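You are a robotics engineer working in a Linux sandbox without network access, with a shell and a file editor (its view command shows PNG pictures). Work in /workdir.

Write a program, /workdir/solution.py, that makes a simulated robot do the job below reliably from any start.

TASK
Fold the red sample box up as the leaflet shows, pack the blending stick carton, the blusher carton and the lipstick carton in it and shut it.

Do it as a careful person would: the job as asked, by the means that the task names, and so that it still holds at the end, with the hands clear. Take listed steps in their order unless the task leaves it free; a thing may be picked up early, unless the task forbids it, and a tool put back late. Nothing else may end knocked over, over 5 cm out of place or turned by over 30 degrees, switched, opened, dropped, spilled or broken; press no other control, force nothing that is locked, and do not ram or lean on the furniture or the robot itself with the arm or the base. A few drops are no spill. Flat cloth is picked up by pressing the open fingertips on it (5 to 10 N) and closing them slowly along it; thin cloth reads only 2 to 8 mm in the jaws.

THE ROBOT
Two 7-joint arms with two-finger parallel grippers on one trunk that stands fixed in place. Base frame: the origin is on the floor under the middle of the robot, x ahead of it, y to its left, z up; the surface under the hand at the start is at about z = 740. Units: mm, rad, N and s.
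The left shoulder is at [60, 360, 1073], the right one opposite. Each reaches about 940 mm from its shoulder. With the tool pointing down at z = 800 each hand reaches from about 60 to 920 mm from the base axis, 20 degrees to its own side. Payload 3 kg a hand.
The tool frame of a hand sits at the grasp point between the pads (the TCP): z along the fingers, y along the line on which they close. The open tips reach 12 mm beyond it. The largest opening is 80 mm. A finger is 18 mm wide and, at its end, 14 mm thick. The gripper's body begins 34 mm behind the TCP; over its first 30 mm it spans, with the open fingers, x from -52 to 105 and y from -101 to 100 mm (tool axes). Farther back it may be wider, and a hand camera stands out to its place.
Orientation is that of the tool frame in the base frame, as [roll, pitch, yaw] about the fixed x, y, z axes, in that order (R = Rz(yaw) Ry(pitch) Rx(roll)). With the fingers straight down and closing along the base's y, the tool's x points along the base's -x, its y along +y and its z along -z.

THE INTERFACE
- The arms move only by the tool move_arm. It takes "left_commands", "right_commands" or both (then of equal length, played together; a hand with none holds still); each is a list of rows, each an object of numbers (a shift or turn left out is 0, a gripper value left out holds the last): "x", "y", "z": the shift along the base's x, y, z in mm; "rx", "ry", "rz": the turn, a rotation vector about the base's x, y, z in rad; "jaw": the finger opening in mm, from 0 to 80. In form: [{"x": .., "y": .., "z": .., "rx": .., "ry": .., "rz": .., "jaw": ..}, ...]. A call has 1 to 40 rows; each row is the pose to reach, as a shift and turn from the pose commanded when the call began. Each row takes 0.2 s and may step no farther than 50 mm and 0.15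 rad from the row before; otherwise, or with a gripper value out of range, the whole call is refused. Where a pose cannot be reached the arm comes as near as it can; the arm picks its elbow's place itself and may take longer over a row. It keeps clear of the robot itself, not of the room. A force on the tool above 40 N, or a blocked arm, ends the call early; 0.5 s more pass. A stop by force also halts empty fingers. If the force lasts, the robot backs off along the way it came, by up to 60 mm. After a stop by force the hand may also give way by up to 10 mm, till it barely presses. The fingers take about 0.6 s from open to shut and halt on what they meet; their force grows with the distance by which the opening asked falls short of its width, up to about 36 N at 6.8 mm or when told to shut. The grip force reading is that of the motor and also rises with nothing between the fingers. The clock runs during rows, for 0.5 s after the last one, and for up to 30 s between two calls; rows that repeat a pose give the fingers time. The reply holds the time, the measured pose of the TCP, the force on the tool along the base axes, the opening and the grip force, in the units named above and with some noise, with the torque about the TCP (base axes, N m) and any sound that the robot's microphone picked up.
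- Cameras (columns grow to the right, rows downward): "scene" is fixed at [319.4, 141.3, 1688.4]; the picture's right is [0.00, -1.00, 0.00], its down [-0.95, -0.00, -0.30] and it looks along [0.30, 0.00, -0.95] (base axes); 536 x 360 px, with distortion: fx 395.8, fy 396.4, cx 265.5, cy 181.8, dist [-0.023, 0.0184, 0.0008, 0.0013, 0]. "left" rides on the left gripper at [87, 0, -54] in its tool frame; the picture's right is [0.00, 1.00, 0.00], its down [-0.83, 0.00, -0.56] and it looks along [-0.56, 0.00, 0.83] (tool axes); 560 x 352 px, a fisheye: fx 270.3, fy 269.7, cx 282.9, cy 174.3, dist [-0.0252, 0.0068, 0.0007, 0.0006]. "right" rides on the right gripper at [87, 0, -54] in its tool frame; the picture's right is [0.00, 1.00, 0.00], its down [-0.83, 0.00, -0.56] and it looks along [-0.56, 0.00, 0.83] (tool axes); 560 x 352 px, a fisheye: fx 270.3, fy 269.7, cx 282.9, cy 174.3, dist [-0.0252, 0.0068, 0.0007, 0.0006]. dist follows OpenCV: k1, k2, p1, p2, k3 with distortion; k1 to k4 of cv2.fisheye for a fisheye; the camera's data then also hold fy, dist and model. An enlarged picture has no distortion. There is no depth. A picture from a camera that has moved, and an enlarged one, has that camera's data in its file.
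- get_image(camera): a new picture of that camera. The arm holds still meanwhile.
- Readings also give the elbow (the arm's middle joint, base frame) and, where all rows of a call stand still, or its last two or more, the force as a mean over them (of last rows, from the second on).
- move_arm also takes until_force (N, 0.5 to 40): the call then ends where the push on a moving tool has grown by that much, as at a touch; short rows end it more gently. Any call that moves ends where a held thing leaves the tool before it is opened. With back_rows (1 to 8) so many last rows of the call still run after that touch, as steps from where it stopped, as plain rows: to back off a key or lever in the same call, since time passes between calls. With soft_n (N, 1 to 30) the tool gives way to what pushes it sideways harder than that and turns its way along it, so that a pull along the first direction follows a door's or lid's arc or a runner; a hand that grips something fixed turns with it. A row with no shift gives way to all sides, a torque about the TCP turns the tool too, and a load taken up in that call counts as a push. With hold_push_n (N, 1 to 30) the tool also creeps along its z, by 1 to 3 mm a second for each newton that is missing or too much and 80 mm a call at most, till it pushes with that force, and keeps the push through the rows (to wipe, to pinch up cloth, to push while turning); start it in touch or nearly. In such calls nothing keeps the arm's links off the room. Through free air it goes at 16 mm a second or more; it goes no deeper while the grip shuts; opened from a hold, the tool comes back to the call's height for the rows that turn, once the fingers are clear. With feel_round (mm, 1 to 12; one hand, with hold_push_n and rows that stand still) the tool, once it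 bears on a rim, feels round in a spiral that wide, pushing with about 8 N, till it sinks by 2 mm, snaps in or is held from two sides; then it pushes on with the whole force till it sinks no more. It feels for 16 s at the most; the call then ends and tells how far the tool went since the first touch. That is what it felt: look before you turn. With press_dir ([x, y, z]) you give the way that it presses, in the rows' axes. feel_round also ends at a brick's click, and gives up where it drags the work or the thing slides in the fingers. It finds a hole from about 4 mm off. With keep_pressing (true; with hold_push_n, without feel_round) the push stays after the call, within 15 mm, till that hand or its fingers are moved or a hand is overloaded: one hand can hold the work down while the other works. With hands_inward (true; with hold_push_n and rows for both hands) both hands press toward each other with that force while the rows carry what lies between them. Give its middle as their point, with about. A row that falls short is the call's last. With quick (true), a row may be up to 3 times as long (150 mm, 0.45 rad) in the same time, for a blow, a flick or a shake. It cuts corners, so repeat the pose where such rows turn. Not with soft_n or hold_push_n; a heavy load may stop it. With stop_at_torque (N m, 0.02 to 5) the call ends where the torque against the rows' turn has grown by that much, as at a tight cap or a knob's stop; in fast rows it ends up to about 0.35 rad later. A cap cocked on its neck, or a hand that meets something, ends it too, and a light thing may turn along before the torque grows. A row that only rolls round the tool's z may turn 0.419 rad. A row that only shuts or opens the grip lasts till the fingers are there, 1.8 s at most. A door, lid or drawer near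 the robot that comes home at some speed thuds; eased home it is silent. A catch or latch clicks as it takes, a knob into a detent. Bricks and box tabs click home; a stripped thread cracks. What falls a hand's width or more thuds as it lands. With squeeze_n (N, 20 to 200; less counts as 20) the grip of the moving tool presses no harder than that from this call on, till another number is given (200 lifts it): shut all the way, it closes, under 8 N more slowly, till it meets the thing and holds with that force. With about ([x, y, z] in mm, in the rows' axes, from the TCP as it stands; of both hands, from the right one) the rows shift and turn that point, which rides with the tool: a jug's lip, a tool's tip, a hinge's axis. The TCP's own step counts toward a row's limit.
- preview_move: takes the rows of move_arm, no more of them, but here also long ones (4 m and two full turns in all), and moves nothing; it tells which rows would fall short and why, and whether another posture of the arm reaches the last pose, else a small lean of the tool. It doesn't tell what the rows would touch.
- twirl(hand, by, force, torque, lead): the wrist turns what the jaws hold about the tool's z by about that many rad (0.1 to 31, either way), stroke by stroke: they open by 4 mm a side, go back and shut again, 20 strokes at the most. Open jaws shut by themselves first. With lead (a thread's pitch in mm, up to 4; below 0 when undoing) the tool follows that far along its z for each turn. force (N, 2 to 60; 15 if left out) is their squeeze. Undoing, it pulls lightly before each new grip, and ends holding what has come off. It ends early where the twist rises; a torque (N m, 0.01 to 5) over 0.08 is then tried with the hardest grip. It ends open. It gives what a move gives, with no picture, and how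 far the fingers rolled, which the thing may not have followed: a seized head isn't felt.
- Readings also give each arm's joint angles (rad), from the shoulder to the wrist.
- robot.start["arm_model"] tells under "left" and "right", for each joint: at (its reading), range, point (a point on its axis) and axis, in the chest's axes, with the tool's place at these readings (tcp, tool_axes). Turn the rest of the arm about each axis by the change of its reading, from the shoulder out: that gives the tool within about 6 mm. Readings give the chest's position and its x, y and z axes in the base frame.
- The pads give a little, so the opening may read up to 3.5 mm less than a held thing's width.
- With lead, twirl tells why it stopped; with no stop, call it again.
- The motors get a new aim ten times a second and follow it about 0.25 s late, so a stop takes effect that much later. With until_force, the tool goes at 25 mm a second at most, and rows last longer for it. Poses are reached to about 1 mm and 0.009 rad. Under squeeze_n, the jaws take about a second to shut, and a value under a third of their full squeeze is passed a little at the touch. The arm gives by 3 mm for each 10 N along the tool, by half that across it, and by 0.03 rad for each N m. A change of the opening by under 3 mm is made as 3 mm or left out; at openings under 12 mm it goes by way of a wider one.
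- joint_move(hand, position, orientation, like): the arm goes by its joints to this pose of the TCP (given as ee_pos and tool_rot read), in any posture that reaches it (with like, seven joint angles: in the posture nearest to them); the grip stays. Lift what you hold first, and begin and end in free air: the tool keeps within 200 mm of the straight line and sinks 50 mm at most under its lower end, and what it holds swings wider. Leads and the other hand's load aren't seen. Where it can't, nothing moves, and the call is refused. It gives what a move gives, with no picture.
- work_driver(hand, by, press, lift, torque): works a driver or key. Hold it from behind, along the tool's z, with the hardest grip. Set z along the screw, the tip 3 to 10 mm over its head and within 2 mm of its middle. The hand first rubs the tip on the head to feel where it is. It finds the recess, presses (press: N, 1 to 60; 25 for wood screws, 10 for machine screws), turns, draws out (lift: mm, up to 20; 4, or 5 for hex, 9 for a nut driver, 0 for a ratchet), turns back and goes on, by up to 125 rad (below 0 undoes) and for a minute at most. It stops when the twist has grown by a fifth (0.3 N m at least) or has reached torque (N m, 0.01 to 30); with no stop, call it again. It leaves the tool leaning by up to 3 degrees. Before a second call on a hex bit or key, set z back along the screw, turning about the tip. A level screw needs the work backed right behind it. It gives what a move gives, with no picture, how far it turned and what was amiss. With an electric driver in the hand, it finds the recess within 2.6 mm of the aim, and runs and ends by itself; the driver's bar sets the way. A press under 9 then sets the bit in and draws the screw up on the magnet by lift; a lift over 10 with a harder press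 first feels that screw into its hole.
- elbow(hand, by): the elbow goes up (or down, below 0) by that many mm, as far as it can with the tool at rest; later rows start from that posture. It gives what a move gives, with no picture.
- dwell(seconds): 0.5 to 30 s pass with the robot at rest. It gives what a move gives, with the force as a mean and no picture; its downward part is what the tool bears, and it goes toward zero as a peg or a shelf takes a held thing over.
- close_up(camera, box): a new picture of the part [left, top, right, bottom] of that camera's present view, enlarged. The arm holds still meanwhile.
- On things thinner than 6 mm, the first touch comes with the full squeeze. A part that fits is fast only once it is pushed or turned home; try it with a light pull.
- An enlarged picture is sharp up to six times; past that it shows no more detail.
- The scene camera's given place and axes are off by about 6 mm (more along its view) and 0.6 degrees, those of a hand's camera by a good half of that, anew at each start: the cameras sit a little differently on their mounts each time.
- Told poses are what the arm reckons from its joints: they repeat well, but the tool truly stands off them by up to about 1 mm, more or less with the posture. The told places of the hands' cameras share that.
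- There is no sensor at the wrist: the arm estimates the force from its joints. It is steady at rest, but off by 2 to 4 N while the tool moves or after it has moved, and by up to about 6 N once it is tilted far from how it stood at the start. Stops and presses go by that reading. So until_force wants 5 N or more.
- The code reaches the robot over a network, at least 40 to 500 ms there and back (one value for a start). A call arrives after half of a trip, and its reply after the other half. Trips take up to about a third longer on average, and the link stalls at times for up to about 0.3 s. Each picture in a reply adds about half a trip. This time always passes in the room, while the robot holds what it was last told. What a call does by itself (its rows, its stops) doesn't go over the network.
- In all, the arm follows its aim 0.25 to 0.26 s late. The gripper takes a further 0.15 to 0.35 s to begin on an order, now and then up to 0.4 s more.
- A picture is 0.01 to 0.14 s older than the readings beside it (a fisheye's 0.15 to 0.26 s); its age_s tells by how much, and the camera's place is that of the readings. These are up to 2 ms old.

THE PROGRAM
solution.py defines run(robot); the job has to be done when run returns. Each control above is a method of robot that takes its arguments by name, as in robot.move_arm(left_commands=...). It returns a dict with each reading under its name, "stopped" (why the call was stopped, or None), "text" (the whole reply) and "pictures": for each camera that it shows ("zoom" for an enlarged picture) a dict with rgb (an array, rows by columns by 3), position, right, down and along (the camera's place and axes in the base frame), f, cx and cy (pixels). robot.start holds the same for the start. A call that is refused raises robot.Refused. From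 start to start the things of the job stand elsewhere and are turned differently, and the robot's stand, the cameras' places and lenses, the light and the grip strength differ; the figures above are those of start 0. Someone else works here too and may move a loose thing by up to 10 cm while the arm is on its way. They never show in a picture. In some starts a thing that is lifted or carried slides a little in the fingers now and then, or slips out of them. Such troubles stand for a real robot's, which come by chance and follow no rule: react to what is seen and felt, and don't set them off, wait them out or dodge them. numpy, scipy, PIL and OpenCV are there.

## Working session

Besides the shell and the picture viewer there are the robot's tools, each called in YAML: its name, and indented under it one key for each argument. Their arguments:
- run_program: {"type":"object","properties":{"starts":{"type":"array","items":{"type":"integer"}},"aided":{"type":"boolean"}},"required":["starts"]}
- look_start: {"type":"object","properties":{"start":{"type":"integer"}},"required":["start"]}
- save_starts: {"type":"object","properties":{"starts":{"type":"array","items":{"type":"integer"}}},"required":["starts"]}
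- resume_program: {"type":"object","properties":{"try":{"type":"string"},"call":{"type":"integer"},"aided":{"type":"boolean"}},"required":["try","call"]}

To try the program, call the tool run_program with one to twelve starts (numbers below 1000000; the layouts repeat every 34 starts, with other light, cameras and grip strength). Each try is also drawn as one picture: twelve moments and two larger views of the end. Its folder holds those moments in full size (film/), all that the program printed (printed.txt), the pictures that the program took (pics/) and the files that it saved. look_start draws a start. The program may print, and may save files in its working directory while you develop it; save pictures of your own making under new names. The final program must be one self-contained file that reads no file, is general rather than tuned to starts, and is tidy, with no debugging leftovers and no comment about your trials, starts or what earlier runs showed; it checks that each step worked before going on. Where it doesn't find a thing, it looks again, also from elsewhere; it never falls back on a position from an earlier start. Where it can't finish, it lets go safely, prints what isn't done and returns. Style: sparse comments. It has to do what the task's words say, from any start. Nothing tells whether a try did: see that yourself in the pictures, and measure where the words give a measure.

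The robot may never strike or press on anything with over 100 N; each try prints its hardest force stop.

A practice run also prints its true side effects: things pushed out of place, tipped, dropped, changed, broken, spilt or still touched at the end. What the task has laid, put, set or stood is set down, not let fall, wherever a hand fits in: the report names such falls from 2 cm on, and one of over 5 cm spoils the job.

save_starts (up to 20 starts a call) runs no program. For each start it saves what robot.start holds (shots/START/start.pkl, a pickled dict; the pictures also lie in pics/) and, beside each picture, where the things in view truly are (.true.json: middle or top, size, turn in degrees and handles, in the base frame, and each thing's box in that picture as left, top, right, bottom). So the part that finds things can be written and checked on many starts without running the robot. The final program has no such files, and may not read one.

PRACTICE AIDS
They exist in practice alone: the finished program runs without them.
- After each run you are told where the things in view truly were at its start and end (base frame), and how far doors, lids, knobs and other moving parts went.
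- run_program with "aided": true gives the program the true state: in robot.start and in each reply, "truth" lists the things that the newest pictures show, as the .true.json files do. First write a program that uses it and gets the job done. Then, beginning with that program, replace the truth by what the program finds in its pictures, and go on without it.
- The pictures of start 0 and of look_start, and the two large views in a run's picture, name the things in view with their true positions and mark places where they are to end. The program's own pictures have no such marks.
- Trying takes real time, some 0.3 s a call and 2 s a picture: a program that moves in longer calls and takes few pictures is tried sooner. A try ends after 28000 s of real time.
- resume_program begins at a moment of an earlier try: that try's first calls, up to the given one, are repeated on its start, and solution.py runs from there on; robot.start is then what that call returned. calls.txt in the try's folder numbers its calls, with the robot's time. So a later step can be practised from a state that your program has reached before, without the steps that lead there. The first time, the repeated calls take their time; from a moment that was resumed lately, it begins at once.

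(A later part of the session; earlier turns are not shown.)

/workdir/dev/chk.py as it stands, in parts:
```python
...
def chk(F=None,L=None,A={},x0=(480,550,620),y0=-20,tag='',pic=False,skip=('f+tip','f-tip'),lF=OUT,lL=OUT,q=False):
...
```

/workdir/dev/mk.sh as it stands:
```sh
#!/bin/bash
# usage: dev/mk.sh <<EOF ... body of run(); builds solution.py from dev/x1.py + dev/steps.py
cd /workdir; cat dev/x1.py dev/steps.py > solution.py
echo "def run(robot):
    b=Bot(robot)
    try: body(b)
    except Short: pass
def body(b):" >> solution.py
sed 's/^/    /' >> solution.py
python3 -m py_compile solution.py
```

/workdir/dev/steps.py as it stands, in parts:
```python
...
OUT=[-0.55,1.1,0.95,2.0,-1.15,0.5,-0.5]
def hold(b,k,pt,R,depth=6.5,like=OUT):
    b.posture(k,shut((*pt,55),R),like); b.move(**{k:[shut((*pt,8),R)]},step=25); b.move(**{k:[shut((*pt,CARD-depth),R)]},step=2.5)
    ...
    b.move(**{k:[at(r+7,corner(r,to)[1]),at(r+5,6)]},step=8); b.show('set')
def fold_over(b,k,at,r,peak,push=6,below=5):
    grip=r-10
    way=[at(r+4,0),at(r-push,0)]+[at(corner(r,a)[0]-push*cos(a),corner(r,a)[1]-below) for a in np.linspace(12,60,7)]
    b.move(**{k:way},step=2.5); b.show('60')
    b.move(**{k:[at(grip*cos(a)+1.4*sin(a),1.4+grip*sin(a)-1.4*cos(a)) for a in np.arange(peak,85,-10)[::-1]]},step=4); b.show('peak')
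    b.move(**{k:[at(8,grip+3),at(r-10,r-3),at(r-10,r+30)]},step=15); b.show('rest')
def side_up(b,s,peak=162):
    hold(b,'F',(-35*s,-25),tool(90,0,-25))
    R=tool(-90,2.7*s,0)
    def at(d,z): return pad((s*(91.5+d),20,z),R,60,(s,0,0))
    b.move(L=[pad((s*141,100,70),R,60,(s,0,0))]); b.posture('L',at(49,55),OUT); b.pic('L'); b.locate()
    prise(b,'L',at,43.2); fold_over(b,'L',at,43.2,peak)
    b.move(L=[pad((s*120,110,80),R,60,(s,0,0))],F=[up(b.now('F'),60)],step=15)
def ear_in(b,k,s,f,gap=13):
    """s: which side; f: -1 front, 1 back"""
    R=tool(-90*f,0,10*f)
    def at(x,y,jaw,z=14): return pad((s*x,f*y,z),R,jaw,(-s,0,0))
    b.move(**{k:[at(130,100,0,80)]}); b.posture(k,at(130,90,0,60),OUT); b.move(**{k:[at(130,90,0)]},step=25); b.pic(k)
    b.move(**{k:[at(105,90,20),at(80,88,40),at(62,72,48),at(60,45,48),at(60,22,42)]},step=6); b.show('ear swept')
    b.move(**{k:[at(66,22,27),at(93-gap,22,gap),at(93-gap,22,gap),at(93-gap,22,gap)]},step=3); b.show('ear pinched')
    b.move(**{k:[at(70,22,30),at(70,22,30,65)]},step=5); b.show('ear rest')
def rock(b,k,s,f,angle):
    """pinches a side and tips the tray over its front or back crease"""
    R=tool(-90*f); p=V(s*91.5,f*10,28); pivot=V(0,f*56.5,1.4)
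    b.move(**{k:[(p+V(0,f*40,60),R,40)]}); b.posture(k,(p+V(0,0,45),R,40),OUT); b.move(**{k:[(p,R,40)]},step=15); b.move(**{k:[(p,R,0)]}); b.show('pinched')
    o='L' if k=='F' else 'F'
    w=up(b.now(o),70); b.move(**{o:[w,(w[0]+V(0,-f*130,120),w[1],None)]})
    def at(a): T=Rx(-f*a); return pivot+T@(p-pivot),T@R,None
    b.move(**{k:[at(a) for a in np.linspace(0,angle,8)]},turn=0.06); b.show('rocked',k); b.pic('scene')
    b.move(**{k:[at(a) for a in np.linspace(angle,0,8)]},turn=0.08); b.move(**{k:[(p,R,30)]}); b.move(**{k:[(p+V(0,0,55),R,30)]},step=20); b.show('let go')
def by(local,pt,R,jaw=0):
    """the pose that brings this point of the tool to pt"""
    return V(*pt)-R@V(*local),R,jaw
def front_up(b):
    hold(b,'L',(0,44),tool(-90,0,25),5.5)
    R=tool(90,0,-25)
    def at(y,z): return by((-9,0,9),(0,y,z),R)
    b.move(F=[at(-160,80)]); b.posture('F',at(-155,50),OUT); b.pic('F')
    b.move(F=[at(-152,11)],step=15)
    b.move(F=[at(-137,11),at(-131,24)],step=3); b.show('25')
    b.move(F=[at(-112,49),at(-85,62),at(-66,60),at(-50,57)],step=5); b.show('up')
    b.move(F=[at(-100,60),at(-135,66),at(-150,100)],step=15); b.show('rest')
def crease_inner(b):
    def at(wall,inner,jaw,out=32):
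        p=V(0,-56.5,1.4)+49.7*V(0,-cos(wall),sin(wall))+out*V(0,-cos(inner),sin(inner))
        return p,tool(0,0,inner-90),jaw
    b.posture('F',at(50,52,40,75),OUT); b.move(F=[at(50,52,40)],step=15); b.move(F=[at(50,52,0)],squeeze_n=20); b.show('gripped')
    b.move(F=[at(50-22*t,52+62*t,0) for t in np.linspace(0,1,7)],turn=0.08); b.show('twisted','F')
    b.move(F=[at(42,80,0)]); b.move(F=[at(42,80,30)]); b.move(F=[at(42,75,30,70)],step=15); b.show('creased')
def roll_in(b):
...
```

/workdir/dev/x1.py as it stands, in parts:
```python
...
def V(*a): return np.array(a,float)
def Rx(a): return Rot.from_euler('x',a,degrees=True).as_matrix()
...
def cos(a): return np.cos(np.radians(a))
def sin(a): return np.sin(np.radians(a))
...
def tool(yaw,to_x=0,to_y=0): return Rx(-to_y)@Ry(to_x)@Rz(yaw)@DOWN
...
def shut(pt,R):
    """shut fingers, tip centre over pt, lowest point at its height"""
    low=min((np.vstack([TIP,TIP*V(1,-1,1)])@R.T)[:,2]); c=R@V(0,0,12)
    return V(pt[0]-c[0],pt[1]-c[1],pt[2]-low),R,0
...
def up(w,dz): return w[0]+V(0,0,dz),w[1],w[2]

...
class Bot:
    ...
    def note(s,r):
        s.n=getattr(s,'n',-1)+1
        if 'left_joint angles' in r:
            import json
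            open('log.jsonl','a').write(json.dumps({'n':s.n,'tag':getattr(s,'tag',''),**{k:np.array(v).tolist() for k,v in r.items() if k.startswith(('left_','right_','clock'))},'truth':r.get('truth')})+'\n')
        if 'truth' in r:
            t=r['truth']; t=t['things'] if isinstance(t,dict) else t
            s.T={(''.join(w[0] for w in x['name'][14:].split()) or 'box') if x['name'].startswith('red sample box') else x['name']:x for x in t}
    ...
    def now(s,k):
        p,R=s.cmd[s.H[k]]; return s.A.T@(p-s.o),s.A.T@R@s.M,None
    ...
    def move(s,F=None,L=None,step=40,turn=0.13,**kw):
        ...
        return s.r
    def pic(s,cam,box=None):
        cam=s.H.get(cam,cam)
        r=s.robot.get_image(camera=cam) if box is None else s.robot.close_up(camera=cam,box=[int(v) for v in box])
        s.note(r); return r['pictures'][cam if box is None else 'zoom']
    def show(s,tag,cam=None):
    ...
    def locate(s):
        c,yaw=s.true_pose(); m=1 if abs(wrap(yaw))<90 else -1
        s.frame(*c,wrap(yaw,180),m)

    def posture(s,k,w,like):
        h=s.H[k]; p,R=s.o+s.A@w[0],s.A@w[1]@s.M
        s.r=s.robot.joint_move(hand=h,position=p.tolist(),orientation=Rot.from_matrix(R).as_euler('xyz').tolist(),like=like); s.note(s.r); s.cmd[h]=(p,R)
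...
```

resume_program:
  try: "025_start30"
  call: 33
  aided: true

```text
start 30: the program ran to its end; ended at 118 s after 17 calls; force stops 0; side effects: sample box is still touched; picture: runs/031_start30/film.png
truly, at the start (base frame, mm): red sample box middle [597.0, -58.0, 741.0], turned -93.0 degrees; blending stick carton middle [604.0, 255.0, 750.0], turned -19.0 degrees; red sample box inside top [599.0, -58.0, 743.0], turned -93.0 degrees; blusher carton middle [673.0, -306.0, 749.0], turned -168.0 degrees; lipstick carton middle [579.0, -345.0, 751.0], turned 42.0 degrees; red sample box left front ear middle [523.0, 59.0, 741.0], turned to -0.0 degrees (shut 90.0, open 0.0); red sample box left side middle [603.0, 55.0, 741.0], turned to 0.0 degrees (shut 90.0, open 0.0); gold applicator head middle [607.0, 344.0, 762.0], turned -78.0 degrees; red sample box right front ear middle [511.0, -167.0, 741.0], turned to -0.0 degrees (shut 90.0, open 0.0); red sample box left back ear middle [680.0, 51.0, 741.0], turned to 0.0 degrees (shut 90.0, open 0.0); red sample box right side middle [592.0, -171.0, 741.0], turned to 0.0 degrees (shut 90.0, open 0.0); gold applicator head middle [688.0, 347.0, 762.0], turned -96.0 degrees; gold applicator head middle [605.0, 408.0, 762.0], turned -91.0 degrees; red sample box front wall middle [519.0, -54.0, 741.0], turned to -0.0 degrees (shut 90.0, open 0.0); red sample box wall top middle [494.0, -53.0, 741.0], turned to -0.0 degrees (shut 90.0, open 0.0); red sample box left lid wing middle [756.0, 36.0, 741.0], turned to 0.0 degrees (shut 90.0, open 0.0)
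truly, at the end (base frame, mm): red sample box middle [530.0, -28.0, 741.0], turned 0.0 degrees; blending stick carton middle [604.0, 255.0, 750.0], turned -19.0 degrees; red sample box inside top [530.0, -27.0, 743.0], turned 0.0 degrees; blusher carton middle [673.0, -306.0, 749.0], turned -168.0 degrees; lipstick carton middle [579.0, -345.0, 751.0], turned 42.0 degrees; red sample box right side middle [619.0, -28.0, 763.0], turned to 95.7 degrees (shut 90.0, open 0.0); red sample box right back ear middle [636.0, 43.0, 764.0], turned to -44.0 degrees (shut 90.0, open 0.0); red sample box front wall middle [531.0, -107.0, 741.0], turned to 0.0 degrees (shut 90.0, open 0.0); red sample box wall top middle [531.0, -132.0, 742.0], turned to 0.3 degrees (shut 90.0, open 0.0); red sample box left side middle [417.0, -29.0, 742.0], turned to 0.1 degrees (shut 90.0, open 0.0); red sample box left front ear middle [418.0, -110.0, 742.0], turned to 0.1 degrees (shut 90.0, open 0.0); red sample box right front ear middle [639.0, -100.0, 765.0], turned to -43.9 degrees (shut 90.0, open 0.0); red sample box inner wall middle [531.0, -156.0, 742.0], turned to -0.0 degrees (shut 90.0, open 0.0); red sample box back wall middle [529.0, 50.0, 742.0], turned to 0.1 degrees (shut 90.0, open 0.0); red sample box left back ear middle [417.0, 48.0, 742.0], turned to 0.2 degrees (shut 90.0, open 0.0); red sample box right lid wing middle [631.0, 126.0, 742.0], turned to 0.2 degrees (shut 90.0, open 0.0)
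truly, parts that move: red sample box left front ear turns from 90 (shut) to 0 (open) degrees: -0 at the start, -0 to 0.1 on the way, 0.1 at the end; red sample box left side turns from 90 (shut) to 0 (open) degrees: 0 at the start, 0 to 0.1 on the way, 0.1 at the end; red sample box right front ear turns from 90 (shut) to 0 (open) degrees: -0 at the start, -78.9 to 0.1 on the way, -43.9 at the end; red sample box left back ear turns from 90 (shut) to 0 (open) degrees: 0 at the start, 0 to 0.2 on the way, 0.2 at the end; red sample box right side turns from 90 (shut) to 0 (open) degrees: 0 at the start, 0 to 160.9 on the way, 95.7 at the end; red sample box front wall turns from 90 (shut) to 0 (open) degrees: -0 at the start, -0 to -0 on the way, 0 at the end; red sample box wall top turns from 90 (shut) to 0 (open) degrees: -0 at the start, -0 to 0.4 on the way, 0.3 at the end; red sample box left lid wing turns from 90 (shut) to 0 (open) degrees: 0 at the start, 0 to 0.2 on the way, 0.2 at the end
[peak] F:e[0,0,8]F[-2,1,18] L:e[0,0,9]F[4,2,15] rbe=-17 rfe=-17 rs=143 box[0,-3,1] 0 t0
[held] F:e[0,0,8]F[-2,1,18] L:e[0,0,9]F[4,2,15] rbe=-53 rfe=-53 rs=153 box[0,-3,1] 0 t0
[rest] F:e[0,0,8]F[-2,1,19] rbe=-26 rfe=-26 rs=91 box[0,-3,1] 0 t0
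[later] F:e[0,0,8]F[-2,1,19] rbe=-26 rfe=-26 rs=91 box[0,-2,1] 0 t0
[again] F:e[0,0,8]F[-2,1,18] L:e[-1,0,6]F[4,1,10] rbe=-49 rfe=-49 rs=152 box[0,-2,1] 0 t0
[rest] F:e[0,0,8]F[-2,0,19] rbe=-27 rfe=-27 rs=91 box[0,-2,1] 0 t0
[deeper] F:e[0,0,8]F[-1,1,18] L:e[-1,1,10]F[1,5,20] rbe=-77 rfe=-78 rs=161 box[0,-2,1] 0 t0
[deeper] F:e[0,0,8]F[-1,1,18] L:e[-1,1,10]F[1,5,20] rbe=-79 rfe=-79 rs=161 box[0,-2,1] 0 t0
[rest] F:e[0,0,8]F[-2,1,19] L:e[-4,0,1]F[1,0,0] rbe=-44 rfe=-44 rs=96 box[0,-2,1] 0 t0
```

```bash
cd /workdir
python3 - <<'EOF'
s=open('dev/steps.py').read()
s=s.replace("def fold_over(b,k,at,r,peak,push=6,below=5):","def fold_over(b,k,at,r,peak,push=6,below=5,wait=10):")
s=s.replace("[::-1]]},step=4); b.show('peak')","[::-1]]},step=4); b.wait(wait); b.show('peak')")
s=s.replace("def side_up(b,s,peak=162)","def side_up(b,s,peak=168)")
s=s.replace("at(50-22*t,52+62*t,0) for t in np.linspace(0,1,7)],turn=0.08); b.show","at(50-22*t,52+53*t,0) for t in np.linspace(0,1,7)],turn=0.08); b.wait(3); b.show")
s=s.replace("at(-50,57)],step=5); b.show('up')","at(-54,57)],step=5); b.wait(4); b.show('up')")
s=s.replace("turn=0.06); b.show('rocked',k); b.pic('scene')","turn=0.06); b.wait(3); b.show('rocked')")
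open('dev/steps.py','w').write(s)
s=open('dev/x1.py').read()
s=s.replace("    def pic(s,cam","    def wait(s,t): s.r=s.robot.dwell(seconds=t); s.note(s.r)\n    def pic(s,cam")
open('dev/x1.py','w').write(s)
EOF
cat > /tmp/c.py <<'EOF'
import sys; sys.path.insert(0,'/workdir/dev')
from chk import *
L=shut((0,44,3),tool(-90,0,25))
def at(wall,inner,jaw,out=32):
    p=V(0,-56.5,1.4)+49.7*V(0,-cos(wall),sin(wall))+out*V(0,-cos(inner),sin(inner))
    return p,tool(0,0,inner-90),jaw
A=dict(rs=73,ls=73,rfe=90,lfe=90,fw=32,wt=13,iw=60)
chk(F=at(32,105,3),L=L,A=A,x0=(530,),skip=('f+tip','f-tip','f+','f-'))
EOF
python3 /tmp/c.py
dev/mk.sh <<'EOF'
b.pic('scene'); b.locate()
b.move(F=[shut((0,-130,80),tool(90,0,-25))],L=[shut((0,130,80),tool(-90))])
side_up(b,1); side_up(b,-1)
b.move(F=[shut((0,-130,90),tool(90,0,-10))],L=[shut((0,110,90),tool(-90,0,20))])
b.locate(); hold(b,'L',(0,35),tool(-90,0,10),3.5)
for s in (1,-1): ear_in(b,'F',s,-1)
rock(b,'F',-1,-1,40)
b.pic('scene'); b.locate()
b.move(F=[shut((-40,-130,100),tool(90,0,-15))]); b.move(L=[shut((0,80,90),tool(-90,0,20))])
front_up(b); crease_inner(b); roll_in(b)
b.move(F=[shut((0,-200,150),tool(0,0,-15))],L=[shut((0,200,150),tool(-90))]); b.show('end','scene')
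EOF
```

```text
 |530: Fm0.9 Lm0.7 [(21.0,body,l7)] |F low66body[] |L low16cam[(1.5,body,lbe),(1.5,body,rbe)]
```

resume_program:
  try: "024_start30"
  call: 20
  aided: true

```text
start 30: the program ran to its end; ended at 136 s after 40 calls; force stops 1, the hardest at 40 N; side effects: sample box right front ear is still touched; picture: runs/032_start30/film.png
truly, at the start (base frame, mm): red sample box middle [597.0, -58.0, 741.0], turned -93.0 degrees; blending stick carton middle [604.0, 255.0, 750.0], turned -19.0 degrees; red sample box inside top [599.0, -58.0, 743.0], turned -93.0 degrees; blusher carton middle [673.0, -306.0, 749.0], turned -168.0 degrees; lipstick carton middle [579.0, -345.0, 751.0], turned 42.0 degrees; red sample box left front ear middle [523.0, 59.0, 741.0], turned to -0.0 degrees (shut 90.0, open 0.0); red sample box left side middle [603.0, 55.0, 741.0], turned to 0.0 degrees (shut 90.0, open 0.0); gold applicator head middle [607.0, 344.0, 762.0], turned -78.0 degrees; red sample box right front ear middle [511.0, -167.0, 741.0], turned to -0.0 degrees (shut 90.0, open 0.0); red sample box left back ear middle [680.0, 51.0, 741.0], turned to 0.0 degrees (shut 90.0, open 0.0); red sample box right side middle [592.0, -171.0, 741.0], turned to 0.0 degrees (shut 90.0, open 0.0); gold applicator head middle [688.0, 347.0, 762.0], turned -96.0 degrees; gold applicator head middle [605.0, 408.0, 762.0], turned -91.0 degrees; red sample box front wall middle [519.0, -54.0, 741.0], turned to -0.0 degrees (shut 90.0, open 0.0); red sample box wall top middle [494.0, -53.0, 741.0], turned to -0.0 degrees (shut 90.0, open 0.0); red sample box left lid wing middle [756.0, 36.0, 741.0], turned to 0.0 degrees (shut 90.0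, open 0.0)
truly, at the end (base frame, mm): red sample box middle [515.0, -9.0, 742.0], turned -7.0 degrees; blending stick carton middle [604.0, 255.0, 750.0], turned -19.0 degrees; red sample box inside top [515.0, -7.0, 743.0], turned -7.0 degrees; blusher carton middle [673.0, -306.0, 749.0], turned -168.0 degrees; red sample box right front ear middle [582.0, -94.0, 762.0], turned to 29.9 degrees (shut 90.0, open 0.0); red sample box back wall middle [524.0, 69.0, 742.0], turned to -0.0 degrees (shut 90.0, open 0.0); red sample box right side middle [605.0, -20.0, 763.0], turned to 92.6 degrees (shut 90.0, open 0.0); red sample box front wall middle [505.0, -86.0, 742.0], turned to 0.1 degrees (shut 90.0, open 0.0); red sample box right back ear middle [629.0, 50.0, 764.0], turned to -40.6 degrees (shut 90.0, open 0.0); red sample box left side middle [426.0, 2.0, 763.0], turned to 94.2 degrees (shut 90.0, open 0.0); red sample box wall top middle [502.0, -111.0, 742.0], turned to 1.1 degrees (shut 90.0, open 0.0); red sample box inner wall middle [499.0, -135.0, 743.0], turned to 1.3 degrees (shut 90.0, open 0.0); red sample box lid middle [533.0, 142.0, 742.0], turned to -0.0 degrees (shut 90.0, open 0.0); red sample box left back ear middle [418.0, 75.0, 764.0], turned to -41.9 degrees (shut 90.0, open 0.0); red sample box left front ear middle [399.0, -68.0, 764.0], turned to -41.7 degrees (shut 90.0, open 0.0); red sample box right lid wing middle [635.0, 131.0, 742.0], turned to 0.2 degrees (shut 90.0, open 0.0)
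truly, parts that move: red sample box left front ear turns from 90 (shut) to 0 (open) degrees: -0 at the start, -74.5 to 0.1 on the way, -41.7 at the end; red sample box left side turns from 90 (shut) to 0 (open) degrees: 0 at the start, 0 to 159.4 on the way, 94.2 at the end; red sample box right front ear turns from 90 (shut) to 0 (open) degrees: -0 at the start, -72.7 to 32.2 on the way, 29.9 at the end; red sample box left back ear turns from 90 (shut) to 0 (open) degrees: 0 at the start, -74.5 to 0.2 on the way, -41.9 at the end; red sample box right side turns from 90 (shut) to 0 (open) degrees: 0 at the start, 0 to 158.8 on the way, 92.6 at the end; red sample box front wall turns from 90 (shut) to 0 (open) degrees: -0 at the start, -0 to 0.1 on the way, 0.1 at the end; red sample box wall top turns from 90 (shut) to 0 (open) degrees: -0 at the start, -0 to 1.1 on the way, 1.1 at the end; red sample box left lid wing turns from 90 (shut) to 0 (open) degrees: 0 at the start, 0 to 0.2 on the way, 0.2 at the end
[prised] F:e[0,1,7]F[-2,0,19]  box[-1,1,1] 0 t0
[set] F:e[0,1,7]F[-2,0,19] L:e[0,0,0]F[0,0,2]  box[-1,1,1] 0 t0
[60] F:e[0,1,7]F[-3,1,19] L:e[3,2,2]F[7,2,2] rs=53 box[-1,2,1] 1 t0
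[peak] F:e[1,0,7]F[-1,1,19] L:e[0,0,5]F[0,2,11] rbe=-73 rfe=-73 rs=159 box[0,1,1] 0 t0
[rest] F:e[1,0,7]F[0,1,18] L:e[0,0,0]F[1,-1,0] rbe=-41 rfe=-41 rs=94 box[0,1,1] 0 t0
[prised] F:e[2,0,7]F[2,0,17] L:e[-3,1,-2]F[-4,3,-2] ls=24 rbe=-41 rfe=-40 rs=94 box[2,0,1] 0 t0
[set] F:e[2,0,7]F[2,0,17] ls=6 rbe=-41 rfe=-40 rs=94 box[2,0,1] 0 t0
[60] F:e[2,0,7]F[3,0,17] L:e[-1,1,-1]F[-3,3,-2] ls=57 rbe=-41 rfe=-40 rs=94 box[2,0,1] 0 t0
[peak] F:e[2,0,7]F[3,0,16] L:e[0,1,4]F[-2,2,10] lbe=-74 lfe=-74 ls=159 rbe=-41 rfe=-40 rs=94 box[2,0,1] 0 t0
[rest] F:e[2,0,7]F[3,0,17] L:e[0,-1,0]F[2,2,-1] lbe=-42 lfe=-42 ls=95 rbe=-41 rfe=-40 rs=94 box[2,0,1] 0 t0
STOP stopped in row 13 (left hand): the force on the tool passed its limit at 40 N (the readings are from after the stop); the commanded pose is now the measured one
[stopped] F:e[0,0,0]F[2,2,-2] lbe=-42 lfe=-42 ls=94 rbe=-41 rfe=32 rs=93 box[-18,20,2] -7 t0
```

```bash
cd /workdir; sed -n 46,62p runs/032_start30/calls.txt | tr '\n' ';'; python3 - <<'EOF'
s=open('dev/steps.py').read()
s=s.replace("b.move(**{k:[at(130,100,0,80)]}); b.posture(k,at(130,90,0,60),OUT); b.move(**{k:[at(130,90,0)]},step=25); b.pic(k)","b.move(**{k:[at(148,80,0,80)]}); b.posture(k,at(148,74,0,60),OUT); b.move(**{k:[at(148,74,0)]},step=25)")
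s=s.replace("[at(105,90,20),at(80,88,40)","[at(132,78,0),at(105,90,20),at(80,88,40)")
s=s.replace("step=3); b.show('ear pinched')","step=3); b.wait(2); b.show('ear pinched')")
open('dev/steps.py','w').write(s)
EOF
dev/mk.sh <<'EOF'
b.pic('scene'); b.locate()
hold(b,'L',(0,35),tool(-90,0,10),5)
for s in (1,-1): ear_in(b,'F',s,-1)
rock(b,'F',-1,-1,40)
b.pic('scene'); b.locate()
b.move(F=[shut((-40,-130,100),tool(90,0,-15))]); b.move(L=[shut((0,80,90),tool(-90,0,20))])
front_up(b); crease_inner(b); roll_in(b)
b.move(F=[shut((0,-200,150),tool(0,0,-15))],L=[shut((0,200,150),tool(-90))]); b.show('end','scene')
EOF
```

```text
46 103.4 s move_arm;47 108.1 s move_arm;48 118.7 s dwell;49 121.8 s move_arm;50 123.8 s move_arm;51 125.4 s move_arm;52 126.9 s joint_move;53 127.9 s move_arm;54 129.2 s move_arm;55 130.6 s move_arm;56 131.5 s joint_move;57 132.5 s move_arm;58 132.6 s get_image;59 135.6 s move_arm;60 135.6 s get_image;
```

resume_program:
  try: "032_start30"
  call: 51
  aided: true

```text
start 30: the program ran to its end; ended at 137 s after 9 calls; force stops 1, the hardest at 40 N; side effects: sample box is still touched; sample box right front ear is still touched; picture: runs/033_start30/film.png
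truly, at the start (base frame, mm): red sample box middle [597.0, -58.0, 741.0], turned -93.0 degrees; blending stick carton middle [604.0, 255.0, 750.0], turned -19.0 degrees; red sample box inside top [599.0, -58.0, 743.0], turned -93.0 degrees; blusher carton middle [673.0, -306.0, 749.0], turned -168.0 degrees; lipstick carton middle [579.0, -345.0, 751.0], turned 42.0 degrees; red sample box left front ear middle [523.0, 59.0, 741.0], turned to -0.0 degrees (shut 90.0, open 0.0); red sample box left side middle [603.0, 55.0, 741.0], turned to 0.0 degrees (shut 90.0, open 0.0); gold applicator head middle [607.0, 344.0, 762.0], turned -78.0 degrees; red sample box right front ear middle [511.0, -167.0, 741.0], turned to -0.0 degrees (shut 90.0, open 0.0); red sample box left back ear middle [680.0, 51.0, 741.0], turned to 0.0 degrees (shut 90.0, open 0.0); red sample box right side middle [592.0, -171.0, 741.0], turned to 0.0 degrees (shut 90.0, open 0.0); gold applicator head middle [688.0, 347.0, 762.0], turned -96.0 degrees; gold applicator head middle [605.0, 408.0, 762.0], turned -91.0 degrees; red sample box front wall middle [519.0, -54.0, 741.0], turned to -0.0 degrees (shut 90.0, open 0.0); red sample box wall top middle [494.0, -53.0, 741.0], turned to -0.0 degrees (shut 90.0, open 0.0); red sample box left lid wing middle [756.0, 36.0, 741.0], turned to 0.0 degrees (shut 90.0, open 0.0)
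truly, at the end (base frame, mm): red sample box middle [512.0, 2.0, 741.0], turned -6.0 degrees; blending stick carton middle [604.0, 255.0, 750.0], turned -19.0 degrees; red sample box inside top [512.0, 4.0, 743.0], turned -6.0 degrees; blusher carton middle [673.0, -306.0, 749.0], turned -168.0 degrees; lipstick carton middle [579.0, -345.0, 751.0], turned 42.0 degrees; red sample box right front ear middle [580.0, -81.0, 762.0], turned to 32.5 degrees (shut 90.0, open 0.0); red sample box right side middle [602.0, -7.0, 763.0], turned to 93.0 degrees (shut 90.0, open 0.0); red sample box back wall middle [520.0, 80.0, 741.0], turned to 0.0 degrees (shut 90.0, open 0.0); red sample box front wall middle [504.0, -76.0, 741.0], turned to -0.0 degrees (shut 90.0, open 0.0); red sample box right back ear middle [625.0, 63.0, 764.0], turned to -40.4 degrees (shut 90.0, open 0.0); red sample box left side middle [422.0, 11.0, 763.0], turned to 94.2 degrees (shut 90.0, open 0.0); red sample box wall top middle [501.0, -100.0, 742.0], turned to 1.3 degrees (shut 90.0, open 0.0); red sample box inner wall middle [499.0, -125.0, 743.0], turned to 1.3 degrees (shut 90.0, open 0.0); red sample box left back ear middle [413.0, 84.0, 764.0], turned to -41.9 degrees (shut 90.0, open 0.0); red sample box lid middle [527.0, 153.0, 742.0], turned to -0.0 degrees (shut 90.0, open 0.0); red sample box left front ear middle [397.0, -60.0, 764.0], turned to -41.7 degrees (shut 90.0, open 0.0)
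truly, parts that move: red sample box left front ear turns from 90 (shut) to 0 (open) degrees: -0 at the start, -74.5 to 0.1 on the way, -41.7 at the end; red sample box left side turns from 90 (shut) to 0 (open) degrees: 0 at the start, 0 to 159.4 on the way, 94.2 at the end; red sample box right front ear turns from 90 (shut) to 0 (open) degrees: -0 at the start, -72.7 to 32.5 on the way, 32.5 at the end; red sample box left back ear turns from 90 (shut) to 0 (open) degrees: 0 at the start, -74.5 to 0.2 on the way, -41.9 at the end; red sample box right side turns from 90 (shut) to 0 (open) degrees: 0 at the start, 0 to 158.8 on the way, 93 at the end; red sample box front wall turns from 90 (shut) to 0 (open) degrees: -0 at the start, -0 to -0 on the way, -0 at the end; red sample box wall top turns from 90 (shut) to 0 (open) degrees: -0 at the start, -0 to 1.3 on the way, 1.3 at the end; red sample box left lid wing turns from 90 (shut) to 0 (open) degrees: 0 at the start, 0 to 0.2 on the way, 0.2 at the end
STOP stopped in row 20 (right hand): the force on the tool passed its limit at 40 N (the readings are from after the stop); the commanded pose is now the measured one
[stopped] F:e[0,0,0]F[1,2,-1] lbe=-42 lfe=-42 ls=94 rbe=-40 rfe=32 rs=93 box[-22,31,2] -6 t0
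```

```bash
cd /workdir
python3 - <<'EOF'
s=open('dev/steps.py').read()
a=s.index('def ear_in'); c=s.index('def by(')
s=s[:a]+'''def take_side(b,k,s,y,lean):
    f=1 if k=='L' else -1
    R=tool(-90*f,2*s,lean*f); p=V(s*92.5,y,31)
    b.move(**{k:[(p+V(0,f*15,65),R,40)]}); b.posture(k,(p+V(0,0,45),R,40),OUT); b.move(**{k:[(p,R,40)]},step=15); b.move(**{k:[(p,R,0)]},squeeze_n=200)
def leave_side(b,k):
    p,R,_=b.now(k); b.move(**{k:[(p,R,30)]}); b.move(**{k:[(p+V(0,0,50),R,30)]},step=20)
def ear_in(b,k,s,f,peak=158):
    """s: which side; f: -1 front, 1 back"""
    R=tool(-90*f,0,8*f)
    def at(a,z=20,r=31):
        off=1.4+21.5*abs(cos(a))+10*abs(sin(a))
        return shut((s*(91.5-r*sin(a)+off*cos(a)),f*(53.2+r*cos(a)+off*sin(a)),z),R)
    b.move(**{k:[at(-55,80)]}); b.posture(k,at(-55,60),OUT); b.move(**{k:[at(-55)]},step=20)
    b.move(**{k:[at(a) for a in np.linspace(-55,peak,15)]},step=8); b.wait(3); b.show('ear peak')
    b.move(**{k:[at(120),at(80),at(75,65)]},step=15); b.show('ear rest')
def rock(b,k,f,angle):
    """tips the tray, held by a side, over its front or back crease"""
    p,R,_=b.now(k); pivot=V(0,f*56.5,1.4)
    def at(a): T=Rx(-f*a); return pivot+T@(p-pivot),T@R,None
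    b.move(**{k:[at(a) for a in np.linspace(0,angle,8)]},turn=0.08); b.wait(3); b.show('rocked')
    b.move(**{k:[at(a) for a in np.linspace(angle,0,8)]},turn=0.1)
def front_ears(b):
    for s in (1,-1):
        take_side(b,'L',s,32,14); ear_in(b,'F',s,-1)
        if s<0:
            b.move(F=[shut((0,-300,170),tool(90,0,-15))]); rock(b,'L',-1,42)
        leave_side(b,'L'); b.show('let go')
'''+s[c:]
s=s.replace("peak=168","peak=154").replace("wait=10","wait=8")
open('dev/steps.py','w').write(s)
EOF
dev/mk.sh <<'EOF'
b.pic('scene'); b.locate()
b.move(F=[shut((0,-130,80),tool(90,0,-25))],L=[shut((0,130,80),tool(-90))])
side_up(b,1); side_up(b,-1)
b.move(F=[shut((0,-130,90),tool(90,0,-10))],L=[shut((0,110,90),tool(-90,0,20))])
b.locate(); front_ears(b)
b.move(L=[shut((0,80,90),tool(-90,0,20))]); b.pic('L'); b.locate()
front_up(b); crease_inner(b); roll_in(b)
b.move(F=[shut((0,-200,150),tool(0,0,-15))],L=[shut((0,200,150),tool(-90))]); b.show('end','scene')
EOF
```

```text
(no output)
```

resume_program:
  try: "024_start30"
  call: 20
  aided: true

```text
start 30: the program ran to its end; ended at 244 s after 100 calls; force stops 0; side effects: sample box front is still touched; sample box inner is still touched; picture: runs/034_start30/film.png
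truly, at the start (base frame, mm): red sample box middle [597.0, -58.0, 741.0], turned -93.0 degrees; blending stick carton middle [604.0, 255.0, 750.0], turned -19.0 degrees; red sample box inside top [599.0, -58.0, 743.0], turned -93.0 degrees; blusher carton middle [673.0, -306.0, 749.0], turned -168.0 degrees; lipstick carton middle [579.0, -345.0, 751.0], turned 42.0 degrees; red sample box left front ear middle [523.0, 59.0, 741.0], turned to -0.0 degrees (shut 90.0, open 0.0); red sample box left side middle [603.0, 55.0, 741.0], turned to 0.0 degrees (shut 90.0, open 0.0); gold applicator head middle [607.0, 344.0, 762.0], turned -78.0 degrees; red sample box right front ear middle [511.0, -167.0, 741.0], turned to -0.0 degrees (shut 90.0, open 0.0); red sample box left back ear middle [680.0, 51.0, 741.0], turned to 0.0 degrees (shut 90.0, open 0.0); red sample box right side middle [592.0, -171.0, 741.0], turned to 0.0 degrees (shut 90.0, open 0.0); gold applicator head middle [688.0, 347.0, 762.0], turned -96.0 degrees; gold applicator head middle [605.0, 408.0, 762.0], turned -91.0 degrees; red sample box front wall middle [519.0, -54.0, 741.0], turned to -0.0 degrees (shut 90.0, open 0.0); red sample box wall top middle [494.0, -53.0, 741.0], turned to -0.0 degrees (shut 90.0, open 0.0); red sample box left lid wing middle [756.0, 36.0, 741.0], turned to 0.0 degrees (shut 90.0, open 0.0)
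truly, at the end (base frame, mm): red sample box middle [535.0, -180.0, 866.0], turned 0.0 degrees; blending stick carton middle [604.0, 255.0, 750.0], turned -19.0 degrees; red sample box inside top [535.0, -178.0, 868.0], turned 0.0 degrees; blusher carton middle [673.0, -306.0, 749.0], turned -168.0 degrees; lipstick carton middle [579.0, -345.0, 751.0], turned 42.0 degrees; red sample box wall top middle [535.0, -236.0, 910.0], turned to 35.1 degrees (shut 90.0, open 0.0); red sample box inner wall middle [535.0, -227.0, 893.0], turned to 129.3 degrees (shut 90.0, open 0.0); red sample box front wall middle [535.0, -237.0, 886.0], turned to 90.6 degrees (shut 90.0, open 0.0); red sample box left front ear middle [471.0, -234.0, 887.0], turned to 89.9 degrees (shut 90.0, open 0.0); red sample box right front ear middle [600.0, -233.0, 886.0], turned to 89.9 degrees (shut 90.0, open 0.0); red sample box left side middle [443.0, -181.0, 889.0], turned to 89.5 degrees (shut 90.0, open 0.0); red sample box right side middle [627.0, -180.0, 888.0], turned to 89.5 degrees (shut 90.0, open 0.0); red sample box lid flap middle [534.0, 40.0, 871.0], turned to 0.1 degrees (shut 90.0, open 0.0); red sample box back wall middle [535.0, -101.0, 869.0], turned to -0.7 degrees (shut 90.0, open 0.0); red sample box right back ear middle [629.0, -103.0, 890.0], turned to -6.6 degrees (shut 90.0, open 0.0); red sample box left back ear middle [438.0, -104.0, 891.0], turned to -11.8 degrees (shut 90.0, open 0.0)
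truly, parts that move: red sample box left front ear turns from 90 (shut) to 0 (open) degrees: -0 at the start, -27.9 to 146 on the way, 89.9 at the end; red sample box left side turns from 90 (shut) to 0 (open) degrees: 0 at the start, 0 to 146 on the way, 89.5 at the end; red sample box right front ear turns from 90 (shut) to 0 (open) degrees: -0 at the start, -20 to 144.7 on the way, 89.9 at the end; red sample box left back ear turns from 90 (shut) to 0 (open) degrees: 0 at the start, -27.9 to 0.2 on the way, -11.8 at the end; red sample box right side turns from 90 (shut) to 0 (open) degrees: 0 at the start, 0 to 143.1 on the way, 89.5 at the end; red sample box front wall turns from 90 (shut) to 0 (open) degrees: -0 at the start, -0 to 90.8 on the way, 90.6 at the end; red sample box wall top turns from 90 (shut) to 0 (open) degrees: -0 at the start, -0 to 50.2 on the way, 35.1 at the end; red sample box left lid wing turns from 90 (shut) to 0 (open) degrees: 0 at the start, 0 to 0.2 on the way, 0.2 at the end
0] lfe=-12 ls=86 rbe=-7 rfe=82 rs=88 box[0,0,2] 0 t0
[let go] F:e[0,0,0]F[1,0,-1] L:e[-1,1,0]F[1,1,0] lfe=-12 ls=86 rbe=-7 rfe=82 rs=85 box[0,0,1] 0 t0
[ear peak] F:e[0,-1,0]F[2,1,0] L:e[0,0,0]F[1,2,1] lbe=-12 lfe=145 ls=88 rfe=82 rs=85 box[1,2,2] 1 t0
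[ear rest] F:e[0,0,0]F[2,2,-2] L:e[0,0,0]F[1,2,1] lbe=-12 lfe=82 ls=88 rfe=82 rs=85 box[1,2,2] 1 t0
[rocked] F:e[0,0,0]F[2,2,0] L:e[0,0,1]F[0,2,2] fw=23 iw=5 lbe=-12 lfe=82 ls=88 rfe=82 rs=85 wt=6 box[1,-20,41] 1 t33
[let go] F:e[0,0,0]F[1,1,1] L:e[0,0,0]F[1,1,0] fw=8 lbe=-12 lfe=82 ls=86 rfe=82 rs=84 box[2,-4,1] 0 t0
[25] F:e[1,-4,1]F[3,-8,2] L:e[1,3,7]F[-1,9,18] fw=14 iw=6 lbe=-12 lfe=82 ls=86 rbe=-7 rfe=82 rs=84 wt=7 box[1,3,1] 0 t0
[up] F:e[0,-1,0]F[1,-5,1] L:e[1,2,7]F[0,7,17] fw=91 iw=2 lbe=-12 lfe=92 ls=83 rbe=-7 rfe=92 rs=82 wt=4 box[1,2,1] 0 t0
[rest] F:e[0,0,0]F[2,0,-2] L:e[1,2,7]F[1,6,17] fw=50 iw=2 lbe=-12 lfe=82 ls=83 rbe=-7 rfe=82 rs=82 box[1,2,1] 0 t0
[gripped] F:e[0,0,0]F[1,0,1] L:e[1,1,7]F[1,4,17] fw=49 iw=2 lbe=-12 lfe=82 ls=83 rbe=-7 rfe=82 rs=82 box[1,1,1] 0 t0
[twisted] F:e[0,0,2]F[1,4,3] L:e[2,0,7]F[2,2,16] fw=28 iw=64 lbe=-12 lfe=82 ls=83 rbe=-7 rfe=82 rs=82 wt=11 box[1,1,1] 0 t0
[creased] F:e[-1,0,0]F[0,1,0] L:e[2,0,7]F[2,3,16] fw=41 iw=34 lbe=-12 lfe=82 ls=83 rbe=-7 rfe=82 rs=82 box[1,1,1] 0 t0
[a] F:e[-1,0,0]F[1,-2,-1] L:e[2,0,7]F[2,2,16] fw=77 iw=36 lbe=-12 lfe=87 ls=82 rbe=-7 rfe=87 rs=81 wt=2 box[1,1,2] 0 t1
[b] F:e[0,0,1]F[1,0,4] L:e[2,0,7]F[2,2,17] fw=83 iw=55 lbe=-12 lfe=88 ls=82 rbe=-7 rfe=88 rs=81 wt=8 box[1,1,1] 0 t0
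[level] F:e[0,0,3]F[1,2,5] L:e[2,0,7]F[2,2,16] fw=87 iw=83 lbe=-12 lfe=89 ls=82 rbe=-7 rfe=89 rs=80 wt=12 box[1,1,1] 0 t0
[110] F:e[0,1,2]F[1,-1,5] L:e[2,0,7]F[2,1,16] fw=89 iw=105 lbe=-12 lfe=89 ls=82 rbe=-7 rfe=89 rs=82 wt=11 box[1,1,1] 0 t0
[130] F:e[0,1,6]F[0,1,14] L:e[1,0,7]F[2,2,16] fw=91 iw=112 lbe=-12 lfe=91 ls=82 rbe=-7 rfe=91 rs=82 wt=14 box[1,1,1] 0 t0
[150] F:e[0,2,9]F[-5,-1,22] L:e[2,0,7]F[3,3,15] fw=89 iw=114 lbe=-12 lfe=90 ls=83 rbe=-7 rfe=90 rs=83 wt=19 box[1,1,1] 0 t0
[near] F:e[1,2,5]F[2,3,9] L:e[0,1,0]F[2,1,0] fw=90 iw=122 lbe=-12 lfe=90 ls=86 rbe=-7 rfe=90 rs=86 wt=39 box[2,0,1] 0 t0
[pinched] F:e[1,1,4]F[4,2,8] L:e[0,1,0]F[2,1,0] fw=91 iw=123 lbe=-12 lfe=90 ls=87 rbe=-7 rfe=90 rs=87 wt=50 box[2,0,2] 0 t0
[done] F:e[0,0,0]F[1,3,0] L:e[0,1,0]F[2,1,-1] bw=2 fw=82 iw=98 l=2 lbe=-12 lfe=89 ls=87 rbe=-7 rfe=89 rs=87 wt=31 box[1,-14,39] 0 t12
[end] F:e[0,0,0]F[0,1,-1] fw=91 iw=129 lbe=-12 lfe=90 ls=90 rbe=-7 rfe=90 rs=90 wt=35 box[1,-147,126] 0 t2
```

```bash
cd /workdir
python3 - <<'EOF'
s=open('dev/steps.py').read()
s=s.replace("peak=154","peak=158").replace("def ear_in(b,k,s,f,peak=158)","def ear_in(b,k,s,f,peak=170)")
s=s.replace("b.move(F=[shut((0,-300,170),tool(90,0,-15))]); rock(b,'L',-1,42)","""p,R,_=b.now('L'); b.move(L=[(p,R,22)]); w=V(p[0],-15,31),tool(-90,2*s,18)
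            b.move(F=[shut((0,-300,170),tool(90,0,-15))],L=[(*w,22)]); b.move(L=[(*w,0)]); rock(b,'L',-1,44)""")
s=s[:s.index('def crease_inner')]+'''def crease_top(b):
    def at(wall,top,jaw,out=14):
        p=V(0,-56.5,1.4)+43*V(0,-cos(wall),sin(wall))+out*V(0,-cos(top),sin(top))
        return p,tool(0,0,top-90),jaw
    b.posture('F',at(58,62,44,85),OUT); b.move(F=[at(58,62,44,25)],step=15); b.move(F=[at(58,62,44)],step=4); b.move(F=[at(58,62,0)],squeeze_n=200); b.show('gripped','F')
    b.move(F=[at(58,88,0,12),at(48,100,0,13),at(36,104,0)],turn=0.08); b.wait(3); b.show('twisted','F')
    b.move(F=[at(46,88,0)]); b.move(F=[at(46,88,30)]); b.move(F=[at(46,88,30,75)],step=15); b.show('creased')
def roll_in(b):
    def at(y,z,lean=32,jaw=40,back=0): return by((0,jaw/2+back,12),(0,y,z),tool(0,0,-lean),jaw)
    def heel(y,z): return at(y,z,back=13.5)
    b.move(F=[heel(-112,105),heel(-108,70)],step=20)
    b.move(F=[heel(-88,74),heel(-63,81),heel(-41,79)],step=6); b.show('a')
    b.move(F=[heel(-25,67)],step=4); b.show('b')
    b.move(F=[at(-32.5,52),at(-31,43)],step=3); b.show('level','F')
    b.move(F=[at(-31,35,28,34)],step=2,turn=0.04); b.show('110')
    b.move(F=[at(-34,29,20,28)],step=2,turn=0.04); b.show('130','F')
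    b.move(F=[at(-39,23,13,20)],step=2,turn=0.04); b.show('150','F')
    b.move(L=[up(b.now('L'),15),(b.now('L')[0]+V(0,50,50),b.now('L')[1],None)],step=15)
    b.move(F=[at(-44,15,0,15)],step=3,turn=0.04); b.show('near')
    p=V(0,-53.2,24)
    b.move(F=[(p,tool(0),0)],squeeze_n=200); b.wait(2); b.show('pinched','F')
    b.move(F=[(p,tool(0),60)]); b.show('open','F'); b.move(F=[up(b.now('F'),60)],step=20); b.show('done','F')
'''
open('dev/steps.py','w').write(s)
EOF
dev/mk.sh <<'EOF'
b.pic('scene'); b.locate()
b.move(F=[shut((0,-130,80),tool(90,0,-25))],L=[shut((0,130,80),tool(-90))])
side_up(b,1); side_up(b,-1)
b.move(F=[shut((0,-130,90),tool(90,0,-10))],L=[shut((0,110,90),tool(-90,0,20))])
b.locate(); front_ears(b)
b.move(L=[shut((0,80,90),tool(-90,0,20))]); b.pic('L'); b.locate()
front_up(b); crease_top(b); roll_in(b)
b.move(F=[shut((0,-200,150),tool(0,0,-15))],L=[shut((0,200,150),tool(-90))]); b.show('end','scene')
EOF
```

```text
(no output)
```

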